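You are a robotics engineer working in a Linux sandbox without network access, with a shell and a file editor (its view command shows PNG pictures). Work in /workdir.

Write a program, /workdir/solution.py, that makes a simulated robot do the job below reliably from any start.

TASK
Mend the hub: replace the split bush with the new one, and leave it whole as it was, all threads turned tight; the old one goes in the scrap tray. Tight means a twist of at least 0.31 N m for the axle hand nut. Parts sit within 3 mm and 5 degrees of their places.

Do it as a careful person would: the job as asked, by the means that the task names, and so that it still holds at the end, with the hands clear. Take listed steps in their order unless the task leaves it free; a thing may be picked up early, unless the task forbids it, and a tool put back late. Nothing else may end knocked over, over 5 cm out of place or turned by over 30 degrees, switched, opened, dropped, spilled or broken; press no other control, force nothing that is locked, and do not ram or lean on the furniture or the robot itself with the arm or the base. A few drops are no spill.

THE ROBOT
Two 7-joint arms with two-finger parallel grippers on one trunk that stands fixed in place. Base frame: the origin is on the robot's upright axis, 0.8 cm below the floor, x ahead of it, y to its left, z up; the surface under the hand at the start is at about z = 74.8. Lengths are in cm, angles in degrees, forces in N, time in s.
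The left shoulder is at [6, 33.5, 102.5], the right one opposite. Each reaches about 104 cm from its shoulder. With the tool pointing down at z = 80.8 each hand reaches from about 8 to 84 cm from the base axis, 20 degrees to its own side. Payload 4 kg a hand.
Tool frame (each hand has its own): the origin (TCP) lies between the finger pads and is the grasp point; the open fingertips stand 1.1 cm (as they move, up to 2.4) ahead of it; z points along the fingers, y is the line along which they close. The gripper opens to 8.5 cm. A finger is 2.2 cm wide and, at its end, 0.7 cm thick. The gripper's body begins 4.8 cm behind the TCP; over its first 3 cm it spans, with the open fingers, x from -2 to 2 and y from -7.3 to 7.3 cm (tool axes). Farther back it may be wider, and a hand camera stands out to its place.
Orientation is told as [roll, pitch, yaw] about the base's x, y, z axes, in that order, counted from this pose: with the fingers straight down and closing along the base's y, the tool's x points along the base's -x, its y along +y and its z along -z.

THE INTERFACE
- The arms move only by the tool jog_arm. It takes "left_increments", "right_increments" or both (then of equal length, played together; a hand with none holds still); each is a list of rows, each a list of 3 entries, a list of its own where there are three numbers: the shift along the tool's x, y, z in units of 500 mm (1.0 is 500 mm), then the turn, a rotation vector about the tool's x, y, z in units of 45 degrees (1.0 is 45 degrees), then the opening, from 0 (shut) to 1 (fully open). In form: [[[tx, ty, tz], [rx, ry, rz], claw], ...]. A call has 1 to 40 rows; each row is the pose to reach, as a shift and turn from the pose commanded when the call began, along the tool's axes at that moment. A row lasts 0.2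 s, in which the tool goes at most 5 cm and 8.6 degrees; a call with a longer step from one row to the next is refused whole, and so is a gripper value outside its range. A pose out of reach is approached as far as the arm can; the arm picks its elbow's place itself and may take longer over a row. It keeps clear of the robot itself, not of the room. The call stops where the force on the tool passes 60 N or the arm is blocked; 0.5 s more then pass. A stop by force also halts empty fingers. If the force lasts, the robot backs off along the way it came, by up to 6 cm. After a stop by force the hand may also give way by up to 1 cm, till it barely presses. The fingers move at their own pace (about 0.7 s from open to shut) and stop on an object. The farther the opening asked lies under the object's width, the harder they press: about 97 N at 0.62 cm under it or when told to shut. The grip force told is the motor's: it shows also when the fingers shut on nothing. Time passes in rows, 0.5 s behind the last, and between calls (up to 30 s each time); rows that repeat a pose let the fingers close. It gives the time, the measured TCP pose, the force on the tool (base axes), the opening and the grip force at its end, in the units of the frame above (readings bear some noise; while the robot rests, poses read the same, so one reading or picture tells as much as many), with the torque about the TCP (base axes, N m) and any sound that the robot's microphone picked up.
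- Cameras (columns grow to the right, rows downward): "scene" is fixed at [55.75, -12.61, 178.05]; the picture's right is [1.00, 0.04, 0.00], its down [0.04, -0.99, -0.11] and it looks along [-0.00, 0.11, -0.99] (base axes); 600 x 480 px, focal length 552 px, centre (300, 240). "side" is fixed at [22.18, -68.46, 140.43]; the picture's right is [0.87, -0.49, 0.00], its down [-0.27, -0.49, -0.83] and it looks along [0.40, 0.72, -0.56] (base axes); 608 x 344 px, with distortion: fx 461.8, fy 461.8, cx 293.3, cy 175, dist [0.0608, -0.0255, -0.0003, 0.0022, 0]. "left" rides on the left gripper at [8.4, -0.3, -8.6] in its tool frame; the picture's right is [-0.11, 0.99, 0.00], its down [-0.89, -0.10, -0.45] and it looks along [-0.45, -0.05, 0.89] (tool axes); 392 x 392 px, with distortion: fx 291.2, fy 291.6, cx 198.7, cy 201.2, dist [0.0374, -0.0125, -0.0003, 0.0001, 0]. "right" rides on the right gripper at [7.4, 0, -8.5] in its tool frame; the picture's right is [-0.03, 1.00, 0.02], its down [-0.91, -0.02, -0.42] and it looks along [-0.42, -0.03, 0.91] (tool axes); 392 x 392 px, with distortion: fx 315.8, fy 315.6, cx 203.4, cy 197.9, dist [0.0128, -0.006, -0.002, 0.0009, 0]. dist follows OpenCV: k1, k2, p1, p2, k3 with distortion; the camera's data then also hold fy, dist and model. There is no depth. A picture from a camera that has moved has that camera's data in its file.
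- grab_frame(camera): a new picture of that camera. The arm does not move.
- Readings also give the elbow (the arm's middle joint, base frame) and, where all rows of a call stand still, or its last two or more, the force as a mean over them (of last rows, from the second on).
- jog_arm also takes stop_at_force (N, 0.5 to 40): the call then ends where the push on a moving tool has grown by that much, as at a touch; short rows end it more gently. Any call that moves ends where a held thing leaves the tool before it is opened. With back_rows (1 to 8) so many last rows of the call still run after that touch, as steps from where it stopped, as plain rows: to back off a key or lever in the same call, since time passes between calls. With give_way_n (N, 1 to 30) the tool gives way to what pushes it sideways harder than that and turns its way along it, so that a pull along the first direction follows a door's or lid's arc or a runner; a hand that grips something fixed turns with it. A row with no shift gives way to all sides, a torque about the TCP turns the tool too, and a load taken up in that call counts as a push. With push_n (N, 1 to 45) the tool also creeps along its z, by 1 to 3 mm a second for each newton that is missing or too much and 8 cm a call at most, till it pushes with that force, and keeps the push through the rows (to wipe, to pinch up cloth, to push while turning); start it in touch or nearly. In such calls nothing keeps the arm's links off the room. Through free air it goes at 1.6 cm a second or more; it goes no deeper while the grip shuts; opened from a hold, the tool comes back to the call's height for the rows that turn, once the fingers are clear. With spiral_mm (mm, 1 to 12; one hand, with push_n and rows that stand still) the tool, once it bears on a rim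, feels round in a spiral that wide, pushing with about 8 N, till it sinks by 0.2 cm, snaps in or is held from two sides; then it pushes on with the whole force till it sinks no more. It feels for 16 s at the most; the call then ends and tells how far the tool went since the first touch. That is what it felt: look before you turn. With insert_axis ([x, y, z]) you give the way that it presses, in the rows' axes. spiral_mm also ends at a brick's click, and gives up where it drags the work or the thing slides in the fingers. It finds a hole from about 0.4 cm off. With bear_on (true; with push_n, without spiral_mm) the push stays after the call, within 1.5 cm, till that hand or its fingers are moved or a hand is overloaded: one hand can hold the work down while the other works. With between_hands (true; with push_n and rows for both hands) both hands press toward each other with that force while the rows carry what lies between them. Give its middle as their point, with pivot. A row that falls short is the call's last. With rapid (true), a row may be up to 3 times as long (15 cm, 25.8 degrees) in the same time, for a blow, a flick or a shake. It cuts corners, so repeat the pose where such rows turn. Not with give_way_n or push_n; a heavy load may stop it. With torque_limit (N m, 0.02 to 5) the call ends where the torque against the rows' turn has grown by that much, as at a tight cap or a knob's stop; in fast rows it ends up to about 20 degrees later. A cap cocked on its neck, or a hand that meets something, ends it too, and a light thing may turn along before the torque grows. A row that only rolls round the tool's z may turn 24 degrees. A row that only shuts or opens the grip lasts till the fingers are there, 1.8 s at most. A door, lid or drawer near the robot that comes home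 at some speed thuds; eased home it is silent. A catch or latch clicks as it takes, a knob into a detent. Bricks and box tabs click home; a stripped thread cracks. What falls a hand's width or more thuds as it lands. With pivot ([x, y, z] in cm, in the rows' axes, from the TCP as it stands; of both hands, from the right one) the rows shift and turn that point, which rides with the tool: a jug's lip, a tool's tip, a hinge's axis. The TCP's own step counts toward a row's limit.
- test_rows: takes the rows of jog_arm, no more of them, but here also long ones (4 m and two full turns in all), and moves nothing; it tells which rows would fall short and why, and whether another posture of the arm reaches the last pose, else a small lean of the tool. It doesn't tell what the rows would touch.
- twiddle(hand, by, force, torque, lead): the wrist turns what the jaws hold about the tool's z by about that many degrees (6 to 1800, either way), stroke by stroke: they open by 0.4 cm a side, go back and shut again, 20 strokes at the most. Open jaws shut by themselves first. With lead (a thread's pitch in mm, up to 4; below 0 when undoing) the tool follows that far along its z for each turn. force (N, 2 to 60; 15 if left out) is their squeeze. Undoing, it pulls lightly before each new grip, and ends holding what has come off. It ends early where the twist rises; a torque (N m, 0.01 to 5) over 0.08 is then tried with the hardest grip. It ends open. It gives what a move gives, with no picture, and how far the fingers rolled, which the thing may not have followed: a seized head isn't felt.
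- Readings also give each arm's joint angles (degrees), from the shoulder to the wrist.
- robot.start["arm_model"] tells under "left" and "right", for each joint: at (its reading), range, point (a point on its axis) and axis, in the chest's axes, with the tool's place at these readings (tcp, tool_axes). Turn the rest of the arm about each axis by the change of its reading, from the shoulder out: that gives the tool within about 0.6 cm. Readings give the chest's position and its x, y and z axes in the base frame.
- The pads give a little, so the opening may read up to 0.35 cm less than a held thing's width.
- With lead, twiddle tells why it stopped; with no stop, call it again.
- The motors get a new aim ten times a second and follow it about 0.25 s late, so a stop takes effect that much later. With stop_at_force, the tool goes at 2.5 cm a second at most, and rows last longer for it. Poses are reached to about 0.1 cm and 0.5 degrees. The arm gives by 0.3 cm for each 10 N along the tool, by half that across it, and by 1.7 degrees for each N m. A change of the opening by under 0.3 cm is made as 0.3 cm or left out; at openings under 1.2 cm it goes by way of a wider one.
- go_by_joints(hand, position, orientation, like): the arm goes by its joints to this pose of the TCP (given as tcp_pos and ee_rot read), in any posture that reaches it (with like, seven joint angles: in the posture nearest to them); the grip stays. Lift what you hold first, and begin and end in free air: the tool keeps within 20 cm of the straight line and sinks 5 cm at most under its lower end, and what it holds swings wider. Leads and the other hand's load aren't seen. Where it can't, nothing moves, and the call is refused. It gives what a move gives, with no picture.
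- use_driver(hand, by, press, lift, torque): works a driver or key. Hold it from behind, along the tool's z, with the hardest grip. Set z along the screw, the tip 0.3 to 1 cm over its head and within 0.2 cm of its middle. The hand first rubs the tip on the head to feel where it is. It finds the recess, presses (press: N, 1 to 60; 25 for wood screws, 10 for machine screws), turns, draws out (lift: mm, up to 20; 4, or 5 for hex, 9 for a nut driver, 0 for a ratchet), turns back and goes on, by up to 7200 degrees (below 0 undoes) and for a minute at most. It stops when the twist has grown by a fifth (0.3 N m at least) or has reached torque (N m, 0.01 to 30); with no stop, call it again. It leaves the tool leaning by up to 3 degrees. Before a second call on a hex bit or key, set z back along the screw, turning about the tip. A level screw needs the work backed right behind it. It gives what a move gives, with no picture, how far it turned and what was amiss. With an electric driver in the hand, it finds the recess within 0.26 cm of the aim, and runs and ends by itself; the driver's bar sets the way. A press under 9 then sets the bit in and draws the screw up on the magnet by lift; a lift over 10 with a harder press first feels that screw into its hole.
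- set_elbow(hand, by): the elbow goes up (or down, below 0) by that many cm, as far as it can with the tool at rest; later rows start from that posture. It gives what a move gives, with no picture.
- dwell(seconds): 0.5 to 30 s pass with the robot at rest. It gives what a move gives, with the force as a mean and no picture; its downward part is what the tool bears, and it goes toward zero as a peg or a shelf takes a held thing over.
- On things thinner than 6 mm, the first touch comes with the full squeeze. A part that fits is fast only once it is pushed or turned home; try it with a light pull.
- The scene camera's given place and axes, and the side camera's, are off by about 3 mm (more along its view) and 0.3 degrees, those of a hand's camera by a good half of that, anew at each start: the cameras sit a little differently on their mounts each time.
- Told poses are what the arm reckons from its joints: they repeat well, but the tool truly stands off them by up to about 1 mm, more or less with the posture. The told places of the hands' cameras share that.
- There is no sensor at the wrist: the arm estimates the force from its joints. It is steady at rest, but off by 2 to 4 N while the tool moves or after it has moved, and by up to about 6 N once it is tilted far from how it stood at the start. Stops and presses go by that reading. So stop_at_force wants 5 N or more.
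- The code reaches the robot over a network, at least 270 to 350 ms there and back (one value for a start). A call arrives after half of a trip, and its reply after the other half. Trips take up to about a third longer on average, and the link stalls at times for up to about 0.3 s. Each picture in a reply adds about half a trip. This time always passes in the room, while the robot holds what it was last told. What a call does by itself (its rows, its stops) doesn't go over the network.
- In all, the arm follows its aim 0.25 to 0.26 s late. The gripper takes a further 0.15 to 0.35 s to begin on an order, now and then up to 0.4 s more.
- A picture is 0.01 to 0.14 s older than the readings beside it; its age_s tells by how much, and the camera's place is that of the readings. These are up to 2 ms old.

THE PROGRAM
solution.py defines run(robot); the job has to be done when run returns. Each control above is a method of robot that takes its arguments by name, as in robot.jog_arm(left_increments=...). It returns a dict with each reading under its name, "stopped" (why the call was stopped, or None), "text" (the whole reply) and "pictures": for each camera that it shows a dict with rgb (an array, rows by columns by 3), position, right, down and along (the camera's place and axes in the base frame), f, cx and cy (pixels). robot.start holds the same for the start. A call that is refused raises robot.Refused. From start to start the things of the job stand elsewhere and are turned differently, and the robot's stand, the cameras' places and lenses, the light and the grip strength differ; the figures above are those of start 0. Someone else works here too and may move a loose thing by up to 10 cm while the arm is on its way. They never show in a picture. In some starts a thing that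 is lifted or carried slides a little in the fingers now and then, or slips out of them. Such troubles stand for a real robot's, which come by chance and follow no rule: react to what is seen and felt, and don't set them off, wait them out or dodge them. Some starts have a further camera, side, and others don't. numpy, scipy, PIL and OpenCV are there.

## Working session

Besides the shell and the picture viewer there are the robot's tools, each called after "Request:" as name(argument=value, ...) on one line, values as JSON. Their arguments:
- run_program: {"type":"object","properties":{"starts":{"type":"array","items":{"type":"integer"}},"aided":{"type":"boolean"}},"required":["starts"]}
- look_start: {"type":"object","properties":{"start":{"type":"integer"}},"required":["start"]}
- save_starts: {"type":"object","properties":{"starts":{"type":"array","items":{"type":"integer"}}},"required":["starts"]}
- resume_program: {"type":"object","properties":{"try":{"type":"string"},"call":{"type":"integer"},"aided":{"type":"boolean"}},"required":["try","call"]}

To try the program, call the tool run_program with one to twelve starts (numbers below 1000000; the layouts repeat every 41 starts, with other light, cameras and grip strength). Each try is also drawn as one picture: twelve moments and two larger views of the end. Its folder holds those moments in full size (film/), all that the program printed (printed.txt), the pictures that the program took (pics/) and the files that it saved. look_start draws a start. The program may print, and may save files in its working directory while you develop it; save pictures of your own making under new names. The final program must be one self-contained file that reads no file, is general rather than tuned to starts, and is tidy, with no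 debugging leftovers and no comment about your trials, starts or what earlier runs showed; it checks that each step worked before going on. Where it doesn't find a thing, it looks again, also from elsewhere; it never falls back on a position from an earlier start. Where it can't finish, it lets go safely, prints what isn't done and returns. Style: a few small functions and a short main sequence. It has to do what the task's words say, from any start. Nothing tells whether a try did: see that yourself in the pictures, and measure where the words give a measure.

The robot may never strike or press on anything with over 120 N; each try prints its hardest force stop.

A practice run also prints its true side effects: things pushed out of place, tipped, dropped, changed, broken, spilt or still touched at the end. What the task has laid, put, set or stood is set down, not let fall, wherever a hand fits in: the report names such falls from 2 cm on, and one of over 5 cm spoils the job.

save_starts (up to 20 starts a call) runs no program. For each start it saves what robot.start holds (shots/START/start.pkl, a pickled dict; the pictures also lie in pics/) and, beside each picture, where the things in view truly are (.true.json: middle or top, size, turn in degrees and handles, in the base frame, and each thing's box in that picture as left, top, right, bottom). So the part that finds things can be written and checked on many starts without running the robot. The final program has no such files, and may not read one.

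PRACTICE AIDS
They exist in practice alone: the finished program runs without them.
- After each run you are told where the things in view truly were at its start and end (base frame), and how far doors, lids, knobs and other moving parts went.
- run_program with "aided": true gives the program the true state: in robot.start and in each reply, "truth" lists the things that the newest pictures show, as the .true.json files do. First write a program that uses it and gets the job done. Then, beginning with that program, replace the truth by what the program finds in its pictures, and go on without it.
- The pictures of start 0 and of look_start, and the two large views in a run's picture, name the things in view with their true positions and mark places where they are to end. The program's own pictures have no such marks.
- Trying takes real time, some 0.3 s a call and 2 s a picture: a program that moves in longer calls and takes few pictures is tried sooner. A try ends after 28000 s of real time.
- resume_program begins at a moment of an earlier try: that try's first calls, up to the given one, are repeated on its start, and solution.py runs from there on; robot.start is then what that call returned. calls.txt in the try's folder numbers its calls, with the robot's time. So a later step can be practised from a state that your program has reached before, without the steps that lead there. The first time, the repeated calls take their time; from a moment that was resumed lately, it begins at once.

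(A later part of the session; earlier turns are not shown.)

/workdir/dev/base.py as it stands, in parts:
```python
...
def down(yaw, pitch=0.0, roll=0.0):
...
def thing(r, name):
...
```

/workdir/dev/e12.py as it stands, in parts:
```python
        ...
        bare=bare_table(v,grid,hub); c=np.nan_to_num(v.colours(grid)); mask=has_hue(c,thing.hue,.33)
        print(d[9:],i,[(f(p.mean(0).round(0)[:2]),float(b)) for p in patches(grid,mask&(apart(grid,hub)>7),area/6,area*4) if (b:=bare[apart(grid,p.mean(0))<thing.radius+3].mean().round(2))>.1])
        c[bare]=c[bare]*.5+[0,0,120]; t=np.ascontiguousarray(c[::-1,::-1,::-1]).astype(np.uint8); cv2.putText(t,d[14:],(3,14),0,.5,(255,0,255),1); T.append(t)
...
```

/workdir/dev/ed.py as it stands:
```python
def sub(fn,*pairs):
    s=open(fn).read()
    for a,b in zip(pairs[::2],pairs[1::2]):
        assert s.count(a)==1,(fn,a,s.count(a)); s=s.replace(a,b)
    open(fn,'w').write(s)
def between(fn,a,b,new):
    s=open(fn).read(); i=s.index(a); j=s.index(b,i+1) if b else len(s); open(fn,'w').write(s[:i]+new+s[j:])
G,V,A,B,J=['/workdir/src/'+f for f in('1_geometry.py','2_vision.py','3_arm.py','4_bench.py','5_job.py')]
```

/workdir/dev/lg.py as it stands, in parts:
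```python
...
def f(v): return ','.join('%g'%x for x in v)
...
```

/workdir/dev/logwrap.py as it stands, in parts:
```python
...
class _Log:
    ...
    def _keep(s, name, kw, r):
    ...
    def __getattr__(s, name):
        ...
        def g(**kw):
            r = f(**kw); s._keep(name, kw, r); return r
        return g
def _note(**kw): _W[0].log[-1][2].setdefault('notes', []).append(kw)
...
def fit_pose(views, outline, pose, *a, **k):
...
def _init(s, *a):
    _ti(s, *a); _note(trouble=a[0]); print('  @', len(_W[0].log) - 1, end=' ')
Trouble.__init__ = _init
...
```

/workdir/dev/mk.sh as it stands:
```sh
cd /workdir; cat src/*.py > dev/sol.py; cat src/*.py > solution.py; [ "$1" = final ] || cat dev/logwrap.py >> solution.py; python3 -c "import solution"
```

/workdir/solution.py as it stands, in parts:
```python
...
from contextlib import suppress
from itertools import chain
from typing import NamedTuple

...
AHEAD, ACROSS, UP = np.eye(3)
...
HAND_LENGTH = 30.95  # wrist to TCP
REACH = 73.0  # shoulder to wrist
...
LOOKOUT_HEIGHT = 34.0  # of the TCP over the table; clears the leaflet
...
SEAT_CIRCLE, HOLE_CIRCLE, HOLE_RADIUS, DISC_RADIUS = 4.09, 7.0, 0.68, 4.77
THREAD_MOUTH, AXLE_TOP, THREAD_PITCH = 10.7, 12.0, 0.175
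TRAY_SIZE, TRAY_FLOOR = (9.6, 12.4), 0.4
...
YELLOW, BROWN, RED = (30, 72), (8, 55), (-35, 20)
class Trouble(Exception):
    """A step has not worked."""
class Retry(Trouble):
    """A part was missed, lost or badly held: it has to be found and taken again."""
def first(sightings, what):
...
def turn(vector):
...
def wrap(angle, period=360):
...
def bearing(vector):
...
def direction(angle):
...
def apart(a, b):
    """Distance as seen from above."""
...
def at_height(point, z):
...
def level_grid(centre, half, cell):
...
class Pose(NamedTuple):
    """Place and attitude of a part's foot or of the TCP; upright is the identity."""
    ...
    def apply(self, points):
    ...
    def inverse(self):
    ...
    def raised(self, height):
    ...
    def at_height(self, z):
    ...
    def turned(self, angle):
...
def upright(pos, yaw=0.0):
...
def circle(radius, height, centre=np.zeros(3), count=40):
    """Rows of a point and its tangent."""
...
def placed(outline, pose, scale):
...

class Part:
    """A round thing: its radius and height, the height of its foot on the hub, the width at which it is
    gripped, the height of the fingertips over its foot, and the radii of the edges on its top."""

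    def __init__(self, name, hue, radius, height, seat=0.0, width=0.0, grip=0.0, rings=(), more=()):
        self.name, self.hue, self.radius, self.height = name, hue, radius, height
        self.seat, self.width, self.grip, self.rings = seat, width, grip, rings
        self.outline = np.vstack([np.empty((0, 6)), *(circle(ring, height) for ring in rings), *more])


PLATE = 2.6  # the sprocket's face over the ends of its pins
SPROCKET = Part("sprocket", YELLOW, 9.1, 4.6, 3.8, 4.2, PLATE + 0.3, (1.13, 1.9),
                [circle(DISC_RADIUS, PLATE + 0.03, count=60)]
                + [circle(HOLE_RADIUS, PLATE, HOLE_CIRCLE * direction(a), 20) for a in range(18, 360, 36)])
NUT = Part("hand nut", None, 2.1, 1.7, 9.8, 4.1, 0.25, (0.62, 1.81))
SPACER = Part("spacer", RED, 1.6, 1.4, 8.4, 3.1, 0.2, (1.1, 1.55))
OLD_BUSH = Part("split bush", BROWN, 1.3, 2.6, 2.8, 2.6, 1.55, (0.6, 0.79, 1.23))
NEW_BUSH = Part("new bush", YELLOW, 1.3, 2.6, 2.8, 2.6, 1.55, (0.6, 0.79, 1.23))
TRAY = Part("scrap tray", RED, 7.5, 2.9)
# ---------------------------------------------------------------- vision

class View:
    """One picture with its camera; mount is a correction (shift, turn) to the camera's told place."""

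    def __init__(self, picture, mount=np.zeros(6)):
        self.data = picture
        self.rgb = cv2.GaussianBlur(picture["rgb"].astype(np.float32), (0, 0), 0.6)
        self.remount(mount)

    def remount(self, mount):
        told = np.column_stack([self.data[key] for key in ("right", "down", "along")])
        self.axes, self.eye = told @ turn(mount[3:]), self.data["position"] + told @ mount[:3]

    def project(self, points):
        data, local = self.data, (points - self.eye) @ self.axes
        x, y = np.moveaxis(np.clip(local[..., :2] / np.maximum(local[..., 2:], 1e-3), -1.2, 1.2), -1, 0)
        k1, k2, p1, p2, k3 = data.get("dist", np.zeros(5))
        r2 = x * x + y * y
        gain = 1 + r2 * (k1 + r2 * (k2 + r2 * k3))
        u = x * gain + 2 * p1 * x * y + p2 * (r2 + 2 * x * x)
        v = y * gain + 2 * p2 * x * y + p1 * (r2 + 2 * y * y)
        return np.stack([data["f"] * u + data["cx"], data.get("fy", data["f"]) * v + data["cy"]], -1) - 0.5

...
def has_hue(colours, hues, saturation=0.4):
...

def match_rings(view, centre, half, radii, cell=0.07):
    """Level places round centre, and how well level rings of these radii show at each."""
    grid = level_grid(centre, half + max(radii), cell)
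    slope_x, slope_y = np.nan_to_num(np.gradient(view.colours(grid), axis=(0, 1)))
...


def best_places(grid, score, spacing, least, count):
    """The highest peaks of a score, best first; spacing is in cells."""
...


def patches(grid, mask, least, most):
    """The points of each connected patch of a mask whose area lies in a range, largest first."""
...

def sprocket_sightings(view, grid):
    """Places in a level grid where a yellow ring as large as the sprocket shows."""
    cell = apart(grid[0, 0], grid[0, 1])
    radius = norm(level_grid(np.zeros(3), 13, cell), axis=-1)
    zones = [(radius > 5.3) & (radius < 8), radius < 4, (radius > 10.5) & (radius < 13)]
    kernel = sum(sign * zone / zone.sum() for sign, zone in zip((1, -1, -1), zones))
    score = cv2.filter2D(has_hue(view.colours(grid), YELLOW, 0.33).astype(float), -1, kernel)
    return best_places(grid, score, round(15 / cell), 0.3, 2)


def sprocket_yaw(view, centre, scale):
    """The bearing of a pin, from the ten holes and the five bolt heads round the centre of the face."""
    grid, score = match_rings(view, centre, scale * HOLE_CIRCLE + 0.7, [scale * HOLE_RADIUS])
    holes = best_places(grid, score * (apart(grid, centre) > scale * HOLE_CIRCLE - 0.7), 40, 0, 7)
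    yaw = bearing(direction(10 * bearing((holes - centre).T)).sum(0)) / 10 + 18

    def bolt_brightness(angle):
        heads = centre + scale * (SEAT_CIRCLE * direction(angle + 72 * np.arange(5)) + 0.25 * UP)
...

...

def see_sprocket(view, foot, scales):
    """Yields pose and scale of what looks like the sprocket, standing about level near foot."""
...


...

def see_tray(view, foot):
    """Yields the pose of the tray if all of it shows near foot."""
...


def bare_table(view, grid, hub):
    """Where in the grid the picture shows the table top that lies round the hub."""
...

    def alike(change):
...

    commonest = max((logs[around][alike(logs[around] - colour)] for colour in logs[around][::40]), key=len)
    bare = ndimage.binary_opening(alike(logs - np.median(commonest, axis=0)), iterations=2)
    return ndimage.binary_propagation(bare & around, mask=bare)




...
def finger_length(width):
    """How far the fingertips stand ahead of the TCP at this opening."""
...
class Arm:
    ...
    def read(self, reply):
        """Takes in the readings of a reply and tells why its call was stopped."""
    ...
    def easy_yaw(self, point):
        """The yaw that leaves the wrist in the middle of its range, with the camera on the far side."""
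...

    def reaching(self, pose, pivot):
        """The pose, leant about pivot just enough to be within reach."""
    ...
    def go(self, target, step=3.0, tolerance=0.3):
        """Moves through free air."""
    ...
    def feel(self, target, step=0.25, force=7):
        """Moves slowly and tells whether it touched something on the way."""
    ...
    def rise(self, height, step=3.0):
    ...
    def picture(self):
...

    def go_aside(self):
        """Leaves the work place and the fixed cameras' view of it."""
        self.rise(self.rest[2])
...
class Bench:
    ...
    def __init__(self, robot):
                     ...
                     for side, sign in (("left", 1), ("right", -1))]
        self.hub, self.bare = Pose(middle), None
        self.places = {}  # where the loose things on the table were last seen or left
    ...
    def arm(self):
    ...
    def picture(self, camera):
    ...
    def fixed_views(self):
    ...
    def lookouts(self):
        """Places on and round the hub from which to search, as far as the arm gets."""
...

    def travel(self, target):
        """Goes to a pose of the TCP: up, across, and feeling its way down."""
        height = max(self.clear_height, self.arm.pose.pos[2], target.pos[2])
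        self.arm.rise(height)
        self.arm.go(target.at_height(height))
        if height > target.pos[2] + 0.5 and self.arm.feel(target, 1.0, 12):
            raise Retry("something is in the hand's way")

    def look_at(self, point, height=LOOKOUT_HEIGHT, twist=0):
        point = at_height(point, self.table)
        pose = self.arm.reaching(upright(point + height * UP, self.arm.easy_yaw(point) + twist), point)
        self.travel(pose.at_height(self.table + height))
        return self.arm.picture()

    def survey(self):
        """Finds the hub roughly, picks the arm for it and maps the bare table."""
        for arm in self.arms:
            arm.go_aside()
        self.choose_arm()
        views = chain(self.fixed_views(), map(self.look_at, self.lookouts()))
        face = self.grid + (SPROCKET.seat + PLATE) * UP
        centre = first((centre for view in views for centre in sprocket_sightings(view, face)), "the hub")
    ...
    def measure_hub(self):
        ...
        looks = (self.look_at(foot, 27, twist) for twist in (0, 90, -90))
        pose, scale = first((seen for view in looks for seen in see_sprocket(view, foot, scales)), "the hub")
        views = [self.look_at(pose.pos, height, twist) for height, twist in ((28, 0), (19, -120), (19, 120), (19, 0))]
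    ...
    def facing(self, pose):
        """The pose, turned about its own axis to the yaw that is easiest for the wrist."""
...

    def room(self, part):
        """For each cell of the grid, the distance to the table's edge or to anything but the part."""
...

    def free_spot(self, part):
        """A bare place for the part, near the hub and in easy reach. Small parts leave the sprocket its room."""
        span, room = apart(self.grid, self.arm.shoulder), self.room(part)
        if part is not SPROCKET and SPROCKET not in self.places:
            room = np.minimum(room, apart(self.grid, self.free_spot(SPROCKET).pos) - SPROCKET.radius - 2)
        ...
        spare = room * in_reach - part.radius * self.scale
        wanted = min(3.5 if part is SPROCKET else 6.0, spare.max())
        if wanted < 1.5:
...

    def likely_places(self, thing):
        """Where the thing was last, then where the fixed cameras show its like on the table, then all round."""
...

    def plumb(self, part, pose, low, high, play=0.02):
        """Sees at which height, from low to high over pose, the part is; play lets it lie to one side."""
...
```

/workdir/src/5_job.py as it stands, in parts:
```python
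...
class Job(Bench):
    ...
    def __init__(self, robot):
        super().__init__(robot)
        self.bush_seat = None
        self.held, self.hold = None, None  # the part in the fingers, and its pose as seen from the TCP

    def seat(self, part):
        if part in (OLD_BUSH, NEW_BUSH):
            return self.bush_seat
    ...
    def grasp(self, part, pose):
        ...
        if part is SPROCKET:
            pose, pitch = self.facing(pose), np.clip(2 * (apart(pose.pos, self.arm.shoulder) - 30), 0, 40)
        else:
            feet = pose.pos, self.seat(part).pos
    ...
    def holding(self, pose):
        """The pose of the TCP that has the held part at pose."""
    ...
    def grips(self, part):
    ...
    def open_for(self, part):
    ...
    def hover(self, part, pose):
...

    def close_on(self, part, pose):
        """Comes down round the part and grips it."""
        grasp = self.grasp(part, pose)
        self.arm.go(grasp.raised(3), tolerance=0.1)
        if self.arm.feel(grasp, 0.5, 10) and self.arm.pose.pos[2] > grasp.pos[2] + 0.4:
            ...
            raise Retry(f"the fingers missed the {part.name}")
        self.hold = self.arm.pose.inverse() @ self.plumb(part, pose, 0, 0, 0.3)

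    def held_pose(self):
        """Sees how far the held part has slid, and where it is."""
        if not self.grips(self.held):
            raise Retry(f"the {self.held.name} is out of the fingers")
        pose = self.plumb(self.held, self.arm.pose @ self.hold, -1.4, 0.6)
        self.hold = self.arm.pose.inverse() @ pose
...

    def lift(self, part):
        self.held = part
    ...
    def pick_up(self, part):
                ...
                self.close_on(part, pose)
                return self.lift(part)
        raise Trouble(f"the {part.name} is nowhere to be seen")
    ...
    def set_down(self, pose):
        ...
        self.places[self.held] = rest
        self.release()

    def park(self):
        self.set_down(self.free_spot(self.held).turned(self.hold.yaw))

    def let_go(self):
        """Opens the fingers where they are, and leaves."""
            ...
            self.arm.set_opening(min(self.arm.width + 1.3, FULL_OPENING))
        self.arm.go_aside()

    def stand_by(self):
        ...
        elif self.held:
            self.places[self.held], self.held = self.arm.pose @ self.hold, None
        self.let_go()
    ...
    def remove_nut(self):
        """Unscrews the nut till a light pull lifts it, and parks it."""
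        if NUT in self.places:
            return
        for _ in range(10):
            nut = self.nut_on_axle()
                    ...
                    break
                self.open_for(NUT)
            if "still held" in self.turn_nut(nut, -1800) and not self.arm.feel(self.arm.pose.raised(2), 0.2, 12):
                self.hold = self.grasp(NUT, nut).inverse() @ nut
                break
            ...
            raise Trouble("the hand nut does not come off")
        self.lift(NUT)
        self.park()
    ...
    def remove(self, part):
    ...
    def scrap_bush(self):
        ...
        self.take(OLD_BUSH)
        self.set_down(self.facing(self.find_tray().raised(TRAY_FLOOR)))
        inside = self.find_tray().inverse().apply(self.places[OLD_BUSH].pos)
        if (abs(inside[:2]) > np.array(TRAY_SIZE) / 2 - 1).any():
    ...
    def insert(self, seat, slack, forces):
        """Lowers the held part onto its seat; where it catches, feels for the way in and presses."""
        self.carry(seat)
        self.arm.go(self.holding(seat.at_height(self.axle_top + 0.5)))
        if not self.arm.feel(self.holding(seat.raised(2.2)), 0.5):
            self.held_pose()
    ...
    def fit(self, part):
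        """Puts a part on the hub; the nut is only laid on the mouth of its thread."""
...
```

View /workdir/pics/m.png

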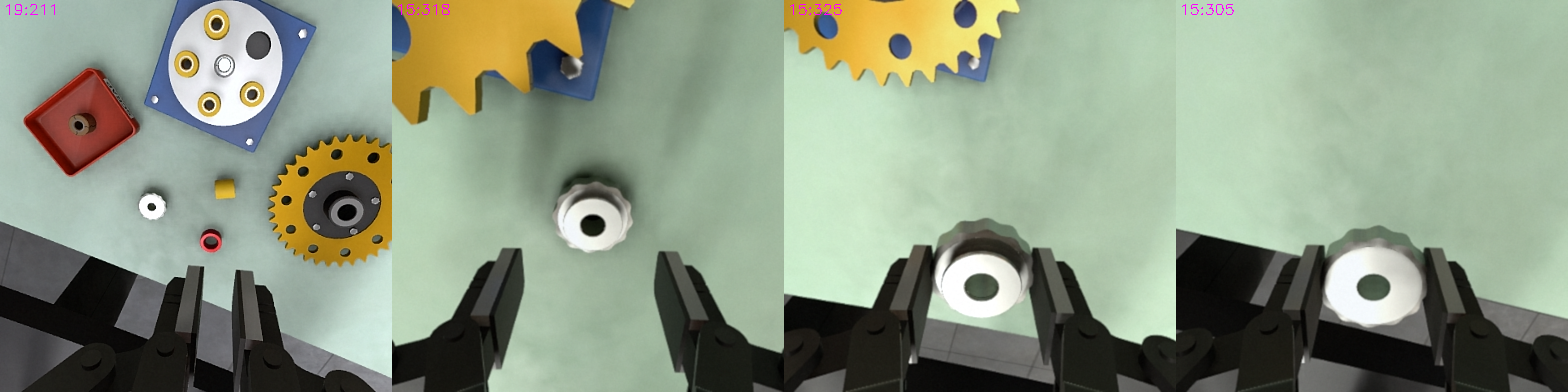

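```bash
cd /workdir && rm -rf src_old && cp -r src src_old && python3 - <<'E'
import sys; sys.path.insert(0,'dev')
from ed import *
sub(G,'from itertools import chain\n','from copy import copy\nfrom itertools import chain\n')
between(G,'class Part:',None,'''class Part:
    """A round thing: its radius and height, the height of its foot on the hub, the width at which it is
    gripped, the height of the fingertips over its foot, and the radii of the edges on its top."""

    def __init__(self, name, hue, radius, height, seat=0.0, width=0.0, grip=0.0, rings=(), more=()):
        self.name, self.hue, self.radius, self.height = name, hue, radius, height
        self.seat, self.width, self.grip, self.rings = seat, width, grip, rings
        self.outline = np.vstack([np.empty((0, 6)), *(circle(ring, height) for ring in rings), *more])
        self.standing, self.fallen = self, None

    def may_fall(self, outline, grip, quarters):
        """Adds how the part looks and is gripped once fallen over, and how many quarter turns right it."""
        self.fallen = copy(self)
        self.fallen.outline, self.fallen.grip, self.fallen.quarters = outline, grip, quarters
        return self


PLATE = 2.6  # the sprocket's face over the ends of its pins
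COLLAR_UP = np.vstack([circle(0.62, 1.7), circle(1.5, 1.7)])
ON_ITS_SIDE = placed(np.vstack([circle(1.27, -1.28), circle(1.27, 1.28)]), Pose(1.3 * UP, turn(90 * ACROSS)), 1)

SPROCKET = Part("sprocket", YELLOW, 9.1, 4.6, 3.8, 4.2, PLATE + 0.3, (1.13, 1.9),
                [circle(DISC_RADIUS, PLATE + 0.03, count=60)]
                + [circle(HOLE_RADIUS, PLATE, HOLE_CIRCLE * direction(a), 20) for a in range(18, 360, 36)])
NUT = Part("hand nut", None, 2.1, 1.7, 9.8, 4.1, 0.25, (0.62, 1.81)).may_fall(COLLAR_UP, 0.25, 2)
SPACER = Part("spacer", RED, 1.6, 1.4, 8.4, 3.1, 0.2, (1.1, 1.55))
OLD_BUSH = Part("split bush", BROWN, 1.3, 2.6, 2.8, 2.6, 1.55, (0.6, 0.79, 1.23)).may_fall(ON_ITS_SIDE, 0.4, 1)
NEW_BUSH = Part("new bush", YELLOW, 1.3, 2.6, 2.8, 2.6, 1.55, (0.6, 0.79, 1.23)).may_fall(ON_ITS_SIDE, 0.4, 1)
TRAY = Part("scrap tray", RED, 7.5, 2.9)


''')
sub(V,'''    def project(self, points):''','''    def within(self, frame):
        """The same view in the coordinates of a frame."""
        view = copy(self)
        view.eye, view.axes = frame.inverse() @ Pose(self.eye, self.axes)
        return view

    def project(self, points):''')
between(V,'def match_rings','def best_places','''def ring_score(colours, cell, radii):
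    """How well the edges of rings with these radii show round each cell of a grid of colours."""
    slope_x, slope_y = np.nan_to_num(np.gradient(colours, axis=(0, 1)))
    edges = ((slope_x + 1j * slope_y) ** 2).sum(-1)
    edges /= abs(edges) + 4000 * cell ** 2
    offsets = level_grid(np.zeros(3), max(radii) + 2 * cell, cell) @ [1, 1j, 0]
    bands = [np.exp(-((abs(offsets) - radius) / cell) ** 2) for radius in radii]
    kernel = sum(band / band.sum() for band in bands) / len(bands) * np.exp(2j * np.angle(offsets))
    return sum(cv2.filter2D(part(edges).copy(), -1, part(kernel).copy()) for part in (np.real, np.imag))


def share_round(mask, cell, inner, outer):
    """The share of a mask between two radii round each cell."""
    zone = abs(norm(level_grid(np.zeros(3), outer, cell), axis=-1) - (inner + outer) / 2) <= (outer - inner) / 2
    return cv2.filter2D(mask.astype(np.float32), -1, zone / zone.sum())


''')
between(V,'def sprocket_sightings','    def bolt_brightness','''def sprocket_sightings(view, grid):
    """Places in a level grid where a yellow ring as large as the sprocket shows."""
    cell, yellow = apart(grid[0, 0], grid[0, 1]), has_hue(view.colours(grid), YELLOW, 0.33)
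    inside, ring, outside = (share_round(yellow, cell, *zone) for zone in ((0, 4), (5.3, 8), (10.5, 13)))
    return best_places(grid, ring - inside - outside, round(15 / cell), 0.25, 2)


def sprocket_yaw(view, centre, scale):
    """The bearing of a pin, from the ten holes and the five bolt heads round the centre of the face."""
    grid = level_grid(centre, scale * SPROCKET.radius, 0.07)
    score = ring_score(view.colours(grid), 0.07, [scale * HOLE_RADIUS])
    holes = best_places(grid, score * (abs(apart(grid, centre) - scale * HOLE_CIRCLE) < 0.7), 40, 0, 7)
    yaw = bearing(direction(10 * bearing((holes - centre).T)).sum(0)) / 10 + 18

''')
between(V,'def see_sprocket','def see_tray','''def fit_sprocket(view, face, scales):
    """Share, pose and scale of the sprocket whose face lies roughly at the given pose."""
    view, grid = view.within(face), level_grid(np.zeros(3), 9, 0.1)
    colours = view.colours(grid)
    scores = np.array([ring_score(colours, 0.1, [scale * DISC_RADIUS]) for scale in scales])
    best, row, column = np.unravel_index(np.argmax(scores * (norm(grid, axis=-1) < 2.5)), scores.shape)
    centre, scale = grid[row, column], scales[best]
    pose = upright(centre - scale * PLATE * UP, sprocket_yaw(view, centre, scale))
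    pose, share = fit_pose([view], SPROCKET.outline, pose, scale, [1, 1, 1, 8, 8, 5], (8, 6, 4, 2, 2))
    return share, face @ pose, scale


def see_sprocket(view, foot, scales, leans):
    """Yields pose and scale of what looks like the sprocket near foot, leaning about as one of leans."""
    for rough in sprocket_sightings(view, level_grid(foot + PLATE * UP, 25, 0.25)):
        fits = (fit_sprocket(view, Pose(rough, turn(lean)), scales) for lean in leans)
        share, pose, scale = max(fits, key=lambda fit: fit[0])
        if share > 0.55:
            yield pose, scale


def see_part(views, part, foot, scale, cell=0.1):
    """Yields the places near foot, at any height, where two views agree on something like a small part."""
    radii = scale * np.array(part.rings)
    grids = np.array([level_grid(foot + z * UP, 14, cell) for z in np.arange(1, scale * AXLE_TOP + 2, 0.3)])

    def scores(view, grid):
        colours = view.colours(grid)
        tinted = has_hue(colours, part.hue, 0.3) if part.hue else ~has_hue(colours, (0, 360))
        top = ring_score(colours, cell, radii) * (share_round(tinted, cell, *radii[-2:]) > 0.5)
        return top, share_round(tinted, cell, 0, 1.15 * part.radius) - share_round(tinted, cell, 1.5 * part.radius, 3.5)

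    tops, bodies = np.swapaxes([np.min([scores(view, grid) for view in views], 0) for grid in grids], 0, 1)
    spacing = 2 * len(grids), 30, 30
    yield from best_places(grids, tops, spacing, 0.45, 3) - scale * part.height * UP
    yield from best_places(grids, bodies, spacing, 0.5, 3) - scale * part.height / 2 * UP


def make_out(views, part, pose, scale):
    """Whether the part at about this pose is standing or fallen, and its exact pose."""
    spreads = [0.5, 0.5, 0.5] + [5 * (part is SPROCKET)] * 2 + [10]
    guesses = [(part, pose)] + [(part.fallen, pose.turned(angle)) for angle in range(0, 180, 20) if part.fallen]
    fits = [(*fit_pose(views, shape.outline, guess, scale, spreads, (10, 6, 4, 2, 2)), shape)
            for shape, guess in guesses]
    pose, _, shape = max(fits, key=lambda fit: fit[1])
    return shape, pose


''')
sub(V,'''    bare = ndimage.binary_opening(alike(logs - np.median(commonest, axis=0)), iterations=2)
    return ndimage.binary_propagation(bare & around, mask=bare)
''','''    smooth = norm(np.gradient(logs.mean(-1)), axis=0) < 0.06
    labels, _ = ndimage.label(ndimage.binary_opening(alike(logs - np.median(commonest, axis=0)) & smooth, iterations=2))
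    sizes = np.bincount(labels[around], weights=labels[around] > 0)
    return np.isin(labels, np.flatnonzero(sizes > 0.2 * sizes.max()))
''')
between(A,'    def reaching','    def jog','''    def reaching(self, pose, pivot, farthest=np.inf):
        """The pose, leant back about pivot just enough to be within reach, with its x no more than farthest."""
        leans = turn(np.arange(0, 55, 0.1)[:, None] * direction(self.easy_yaw(pivot) + 90))
        places = pivot + leans @ (pose.pos - pivot)
        spans = norm(pivot + leans @ (pose.apply(HAND_LENGTH * UP) - pivot) - self.shoulder, axis=1)
        best = np.argmin(np.maximum(spans - REACH, 0) + np.maximum(places[:, 0] - farthest, 0))
        return Pose(places[best], leans[best] @ pose.rot)

''')
between(B,'    def travel','    def survey','''    def travel(self, target):
        """Goes to a pose of the TCP: up, across, and feeling its way down."""
        height = max(self.clear_height, target.pos[2])
        self.arm.rise(self.clear_height)
        self.arm.go(target.at_height(height))
        if height > target.pos[2] + 0.5 and self.arm.feel(target, 1.0, 12):
            raise Retry("something is in the hand's way")

    def look_at(self, point, height=LOOKOUT_HEIGHT, twist=0):
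        """A picture from over the point; the hand keeps out from under any shelf behind the hub."""
        point = at_height(point, self.table)
        above = upright(point + height * UP, self.arm.easy_yaw(point) + twist)
        self.travel(self.arm.reaching(above, point, self.hub.pos[0] + 3).at_height(self.table + height))
        return self.arm.picture()

    def go_aside(self, arm):
        """Takes an arm clear of the work place and of the fixed cameras' view of it."""
        arm.rise(self.clear_height)
        arm.go(upright(arm.rest, arm.easy_yaw(arm.rest)))

''')
between(A,'\n    def go_aside',None,'')
s=open(B).read().replace('self.arm.go_aside()','self.go_aside(self.arm)').replace('arm.go_aside()','self.go_aside(arm)'); open(B,'w').write(s)
sub(B,'see_sprocket(view, foot, scales)), "the hub")','see_sprocket(view, foot, scales, [0 * UP])), "the hub")',
'self.hub, self.bare = Pose(middle), None','self.hub, self.bare, self.bush_seat = Pose(middle), None, None',
'''    def free_spot(self, part):
        """A bare place for the part, near the hub and in easy reach. Small parts leave the sprocket its room."""''',
'''    def free_spot(self, part, margin=6.0):
        """A bare place for the part, near the hub and in easy reach. Small parts leave the sprocket its room."""''',
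'wanted = min(3.5 if part is SPROCKET else 6.0, spare.max())','wanted = min(3.5 if part is SPROCKET else margin, spare.max())',
'if part is not SPROCKET and SPROCKET not in self.places:','if part is not SPROCKET and not self.bush_seat:',
'''    def room(self, part):''','''    def on_map(self, values, points):
        return ndimage.map_coordinates(values, (points - self.grid[0, 0])[:, :2].T / 0.5, order=1)

    def room(self, part):''')
between(B,'    def likely_places','    def plumb','''    def behind_leaflet(self, point):
        hidden = self.on_map(ndimage.distance_transform_edt(~self.bare) * 0.5, point[None])[0] > 3.5
        return hidden and point[0] > self.hub.pos[0] + 8 and apart(point, self.hub.pos) > 15

    def likely_places(self, thing):
        """Where the thing was last, then where the fixed cameras show its like on the table, then all round."""
        if thing in self.places:
            yield self.places[thing].pos
        self.go_aside(self.arm)
        grid, area = self.grid + thing.height / 2 * UP, np.pi * thing.radius ** 2
        near = (abs(apart(grid, self.hub.pos) - 29) < 22) & (grid[..., 0] < self.hub.pos[0] + 25)
        for view in list(self.fixed_views()):
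            bare = bare_table(view, grid, self.hub.pos)
            mask = has_hue(view.colours(grid), thing.hue, 0.33) if thing.hue else ~bare
            found = patches(grid, mask & near, area / 6, area * 4)
            bareness = [bare[apart(grid, patch.mean(0)) < thing.radius + 4].mean() for patch in found]
            yield from (found[k].mean(0) for k in np.argsort(bareness)[::-1] if bareness[k] > 0.2)
        yield from self.lookouts()

    def others(self, part):
        """Where things stand that could be taken for the part."""
        seats = self.hub.apply(self.scale * SEAT_CIRCLE * direction(np.arange(0, 360, 72)))
        return ([pose.pos for thing, pose in self.places.items() if thing not in (part, TRAY)]
                + [seat for seat in seats if part.name.endswith("bush") and apart(seat, self.bush_seat.pos) > 1])

    def search(self, part):
        """Looks at one likely place after another; yields each pose where the part seems to be, and the views."""
        for point in self.likely_places(part):
            foot = at_height(point, self.table)
            if part is SPROCKET:  # it looks larger the higher it lies
                view, sizes = self.look_at(point), self.scale * np.arange(0.88, 1.2, 0.03)
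                leans = [0 * UP] + [tilt * direction(angle) for tilt in (18, 36) for angle in range(0, 360, 30)]
                for pose, size in see_sprocket(view, foot + 3 * UP, sizes, leans):
                    yield Pose(view.eye + (pose.pos - view.eye) * self.scale / size, pose.rot), [view]
                continue
            views = [self.look_at(point, twist=twist) for twist in (-60, 60)]
            for place in see_part(views, part, foot, self.scale):
                if not self.behind_leaflet(place) and all(apart(place, other) > 1 for other in self.others(part)):
                    yield Pose(place), views

    def find_tray(self):
        sightings = (pose for point in self.likely_places(TRAY)
                     for pose in see_tray(self.look_at(point), at_height(point, self.table)))
        self.places[TRAY] = first(sightings, "the scrap tray")
        return self.places[TRAY]

''')
sub(J,'        self.bush_seat = None\n','','if part in (OLD_BUSH, NEW_BUSH):','if part.standing in (OLD_BUSH, NEW_BUSH):',
'''            pose, pitch = self.facing(pose), np.clip(2 * (apart(pose.pos, self.arm.shoulder) - 30), 0, 40)
''','''            pitch = np.clip(2 * (apart(pose.pos, self.arm.shoulder) - 30), 0, 40) * (norm(pose.lean) < 15)
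            pose = self.facing(pose)
''','self.arm.go_aside()','self.go_aside(self.arm)','self.places[self.held], self.held =','self.places[self.held.standing], self.held =',
'''        self.hold = self.arm.pose.inverse() @ self.plumb(part, pose, 0, 0, 0.3)
''','''        self.held, self.hold = part, self.arm.pose.inverse() @ pose
''')
between(J,'    def lift','    def let_go','''    def lift(self):
        self.arm.go(self.arm.pose.raised(2.0), 0.4)
        self.arm.rise(self.clear_height, 1.5)
        self.check_grip()

    def roomiest(self, part, pose):
        """The pose of a small part, turned so that the fingers and the camera have most room."""
        room, easy = self.room(part.standing), self.arm.easy_yaw(pose.pos)
        probes = np.array([[0, 3, 0], [0, -3, 0], [0, 6, 0], [0, -6, 0], [-10, 0, 0]])

        def ease(pose):
            points, twist = pose.apply(probes), wrap(pose.yaw - easy)
            from_axle = min(apart(points[:4], self.hub.pos).min(), 8)
            return np.minimum(self.on_map(room, points), 2.5).sum() + from_axle - (twist / 120) ** 4

        if part.outline is ON_ITS_SIDE:
            return min((pose, pose.turned(180)), key=lambda pose: abs(wrap(pose.yaw - easy)))
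        if part is SPROCKET or norm(self.arm.reaching(pose.raised(9), pose.pos).lean) > 1:
            return pose if part is SPROCKET else self.facing(pose)
        return max((self.facing(pose).turned(angle) for angle in range(-120, 121, 30)), key=ease)

    def pick_up(self, part):
        """Finds a loose part, makes sure of it from close by, and takes it."""
        for pose, views in self.search(part):
            self.places[part] = pose
            self.hover(part, self.roomiest(part, pose))
            near = self.arm.picture()
            shape, pose = make_out(views + [near], part, pose, self.scale)
            if pose.pos[2] < self.table + 0.5 and norm(pose.lean) < 3:
                pose = upright(at_height(pose.pos, self.table), pose.yaw)
            pose, share = fit_pose([near], shape.outline, pose, self.scale, [0.3, 0.3, 0, 0, 0, 2], (6, 4, 2))
            if share > 0.42:
                break
        else:
            raise Trouble(f"the {part.name} is nowhere to be seen")
        self.close_on(shape, self.roomiest(shape, pose))
        if shape is not part:
            self.turn_upright()
            raise Retry(f"the {part.name} had fallen over")
        self.hold = self.arm.pose.inverse() @ self.plumb(part, self.arm.pose @ self.hold, 0, 0, 0.3)
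        self.lift()

    def carry(self, pose):
        """Brings the held part over pose, clear of the axle."""
        self.arm.go(self.holding(pose.at_height(self.axle_top + 2.5)))
        self.check_grip()

    def release(self):
        self.open_for(self.held)
        self.held = None
        self.arm.go(self.arm.pose.raised(5), 1.5)

    def set_down(self, pose):
        """Lowers the held part till it stands at pose, and lets go."""
        self.arm.go(self.holding(pose.raised(5)))
        touched = self.arm.feel(self.holding(pose.raised(-1.5)))
        self.check_grip()
        rest = self.arm.pose @ self.hold
        if not touched or rest.pos[2] > pose.pos[2] + 1 and self.held_pose().pos[2] > pose.pos[2] + 1:
            raise Retry(f"the {self.held.name} did not come to rest where it should")
        self.places[self.held.standing] = rest
        self.release()

    def park(self):
        spot = self.free_spot(self.held.standing).turned(self.hold.yaw)
        self.carry(spot)
        self.set_down(spot)

    def turn_upright(self):
        """Rights the gripped part at a roomy spot. For each quarter turn the hand takes it from low on one
        side and swings over to the other."""
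        part = self.held
        self.lift()
        spot = self.free_spot(part.standing, 14)
        spot = max((spot.turned(90), spot.turned(-90)), key=lambda pose: apart(pose.apply(AHEAD), self.hub.pos))
        self.carry(spot)
        self.set_down(spot)
        halves = self.scale * np.array([[part.radius, part.height / 2], [part.height / 2, part.radius]])
        for length, height in halves[-part.quarters:]:
            tips = Pose(1.2 * UP - min(length - 0.8, 0.95) * AHEAD, turn(60 * ACROSS))
            self.close_on(part, spot, spot @ tips @ Pose(finger_length(part.width * self.scale) * UP))
            self.hold = self.hold @ Pose(height * UP - length * AHEAD, turn(90 * ACROSS))
            self.arm.go(self.arm.pose.raised(5), 1.0)
            self.set_down(spot)

''')
sub(J,'''    def close_on(self, part, pose):
        """Comes down round the part and grips it."""
        grasp = self.grasp(part, pose)
''','''    def close_on(self, part, pose, grasp=None):
        """Comes down round the part and grips it."""
        grasp = grasp or self.grasp(part, pose)
''','''    def held_pose(self):
        """Sees how far the held part has slid, and where it is."""
        if not self.grips(self.held):
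            raise Retry(f"the {self.held.name} is out of the fingers")
''','''    def check_grip(self):
        if not self.grips(self.held):
            raise Retry(f"the {self.held.name} is out of the fingers")

    def held_pose(self):
        """Sees how far the held part has slid, and where it is."""
''','''                    break
                self.open_for(NUT)
''','''                    break
                self.release()
''','self.hold = self.grasp(NUT, nut).inverse() @ nut','self.held, self.hold = NUT, self.grasp(NUT, nut).inverse() @ nut','self.lift(NUT)','self.lift()','self.lift(part)','self.lift()',
'''        if NUT in self.places:
            return
''','''        if NUT in self.places:
            return self.remove(NUT)
''','''        self.set_down(self.facing(self.find_tray().raised(TRAY_FLOOR)))
''','''        floor = self.facing(self.find_tray().raised(TRAY_FLOOR))
        self.carry(floor)
        self.set_down(floor)
''','''        self.carry(seat)
''','''        self.carry(seat)
        self.held_pose()
''')
# drop injection for practice
sub('dev/logwrap.py','''            r = f(**kw); s._keep(name, kw, r); return r
''','''            if _DROPS and name == 'jog_arm':
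                st = []; fr = _sys._getframe(1)
                while fr.f_code.co_name not in ('run', 'body'): st.append(fr.f_code.co_name); fr = fr.f_back
                job = fr.f_locals['job']; key = job.arm.side + '_increments'
                if job.held and 'turn_upright' not in st and ('carry' in st or ('lift' in st and 'rise' in st)) and len(kw[key]) > 4:
                    if not _RNG: _RNG.append(np.random.default_rng(int(job.hub.pos[0] * 1000) + _SEED))
                    tag = (job.held.name, 'fit' in st)
                    if tag not in _DONE and _RNG[0].random() < _DROPS.get(job.held.name, 0) * (1 if 'carry' in st else .25):
                        _DONE.add(tag); rows = kw[key][:_RNG[0].integers(2, len(kw[key]))]
                        rows = [[a, b, (job.arm.width + 1) / 8.5 if k >= len(rows) - 2 else c] for k, (a, b, c) in enumerate(rows)]
                        rows += [rows[-1]] * 4 + [[rows[-1][0], rows[-1][1], 0]] * 5
                        r = dict(f(**{key: rows})); r['stopped'] = 'TEST: the held thing left the tool'; s._keep(name, kw, r); return r
            r = f(**kw); s._keep(name, kw, r); return r
''','_W = []\n','''_W = []
_DROPS = {}; _SEED = 0; _RNG = []; _DONE = set()
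_print = print
def print(*a, **k): _print(*[x.replace('Trying again: the ', '').replace('part slipped out of the fingers', 'slip').replace('; the commanded pose is now the measured one', '') if isinstance(x, str) else x for x in a], end=' ')
''',"print('  @', len","print('@', len")
E
cat > dev/mkdrop.sh <<'E'
cd /workdir; sh dev/mk.sh; echo "_DROPS.update($1); _SEED = ${2:-0}" >> solution.py
E
sh dev/mk.sh; grep -n "probes" src_old/5_job.py; sed -i 's/thing.radius+3/thing.radius+4/' dev/e12.py; python3 dev/e12.py 019 | cut -c1-150
```

```text
86:        probes = np.array([[0, 3, 0], [0, -3, 0], [0, 6, 0], [0, -6, 0], [10, 0, 0]])
89:            cells = (pose.turned(angle).apply(probes) - self.grid[0, 0])[:, :2] / 0.5
start12 166 [('67,-5', 0.86), ('83,14', 0.25)]
start12 167 [('67,-5', 0.59), ('72,18', 0.28), ('67,18', 0.35), ('82,16', 0.22)]
start14 166 [('48,19', 0.83), ('79,40', 0.19)]
start14 167 [('68,20', 0.25), ('63,21', 0.13)]
start15 189 [('90,16', 0.17), ('52,-5', 0.77)]
start15 190 []
start16 181 [('39,20', 0.81), ('83,42', 0.12)]
start16 182 [('69,1', 0.31)]
start17 185 [('67,1', 0.56), ('78,10', 0.11), ('73,-14', 0.24), ('72,-8', 0.24)]
start17 186 []
start18 171 [('77,34', 0.72), ('81,48', 0.32), ('82,42', 0.24), ('57,16', 0.11), ('53,18', 0.23), ('49,17', 0.25), ('46,14', 0.25)]
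start18 172 [('77,34', 0.46), ('67,40', 0.26), ('62,40', 0.35), ('82,50', 0.19)]
start19 189 [('91,16', 0.11), ('57,-14', 0.69)]
start19 190 [('93,20', 0.14), ('72,-1', 0.3), ('77,-3', 0.29)]
start20 164 [('93,-16', 0.3), ('92,-23', 0.12), ('57,-26', 0.76)]
start20 165 [('94,-16', 0.2), ('75,-16', 0.42), ('71,-13', 0.47)]
start21 158 [('49,-13', 0.83), ('70,-28', 0.22), ('95,-0', 0.22), ('101,-46', 0.14)]
start21 159 [('47,-14', 0.73), ('61,-32', 0.13), ('67,-31', 0.25), ('59,-28', 0.19)]
start22 153 [('76,-23', 0.19), ('40,-10', 0.87)]
start22 154 [('40,-10', 0.74)]
start23 177 [('89,4', 0.16), ('88,-1', 0.12), ('74,-7', 0.56), ('51,-5', 0.31), ('43,-7', 0.33), ('51,3', 0.17), ('40,3', 0.28), ('43,6', 0.18)]
start23 178 [('83,-23', 0.27), ('73,-8', 0.44), ('88,5', 0.4), ('75,-9', 0.55), ('87,-1', 0.31), ('57,-12', 0.36)]
start4 183 [('74,32', 0.83), ('78,65', 0.21)]
start4 184 [('75,31', 0.67), ('66,35', 0.38), ('61,36', 0.27), ('68,31', 0.39)]
```

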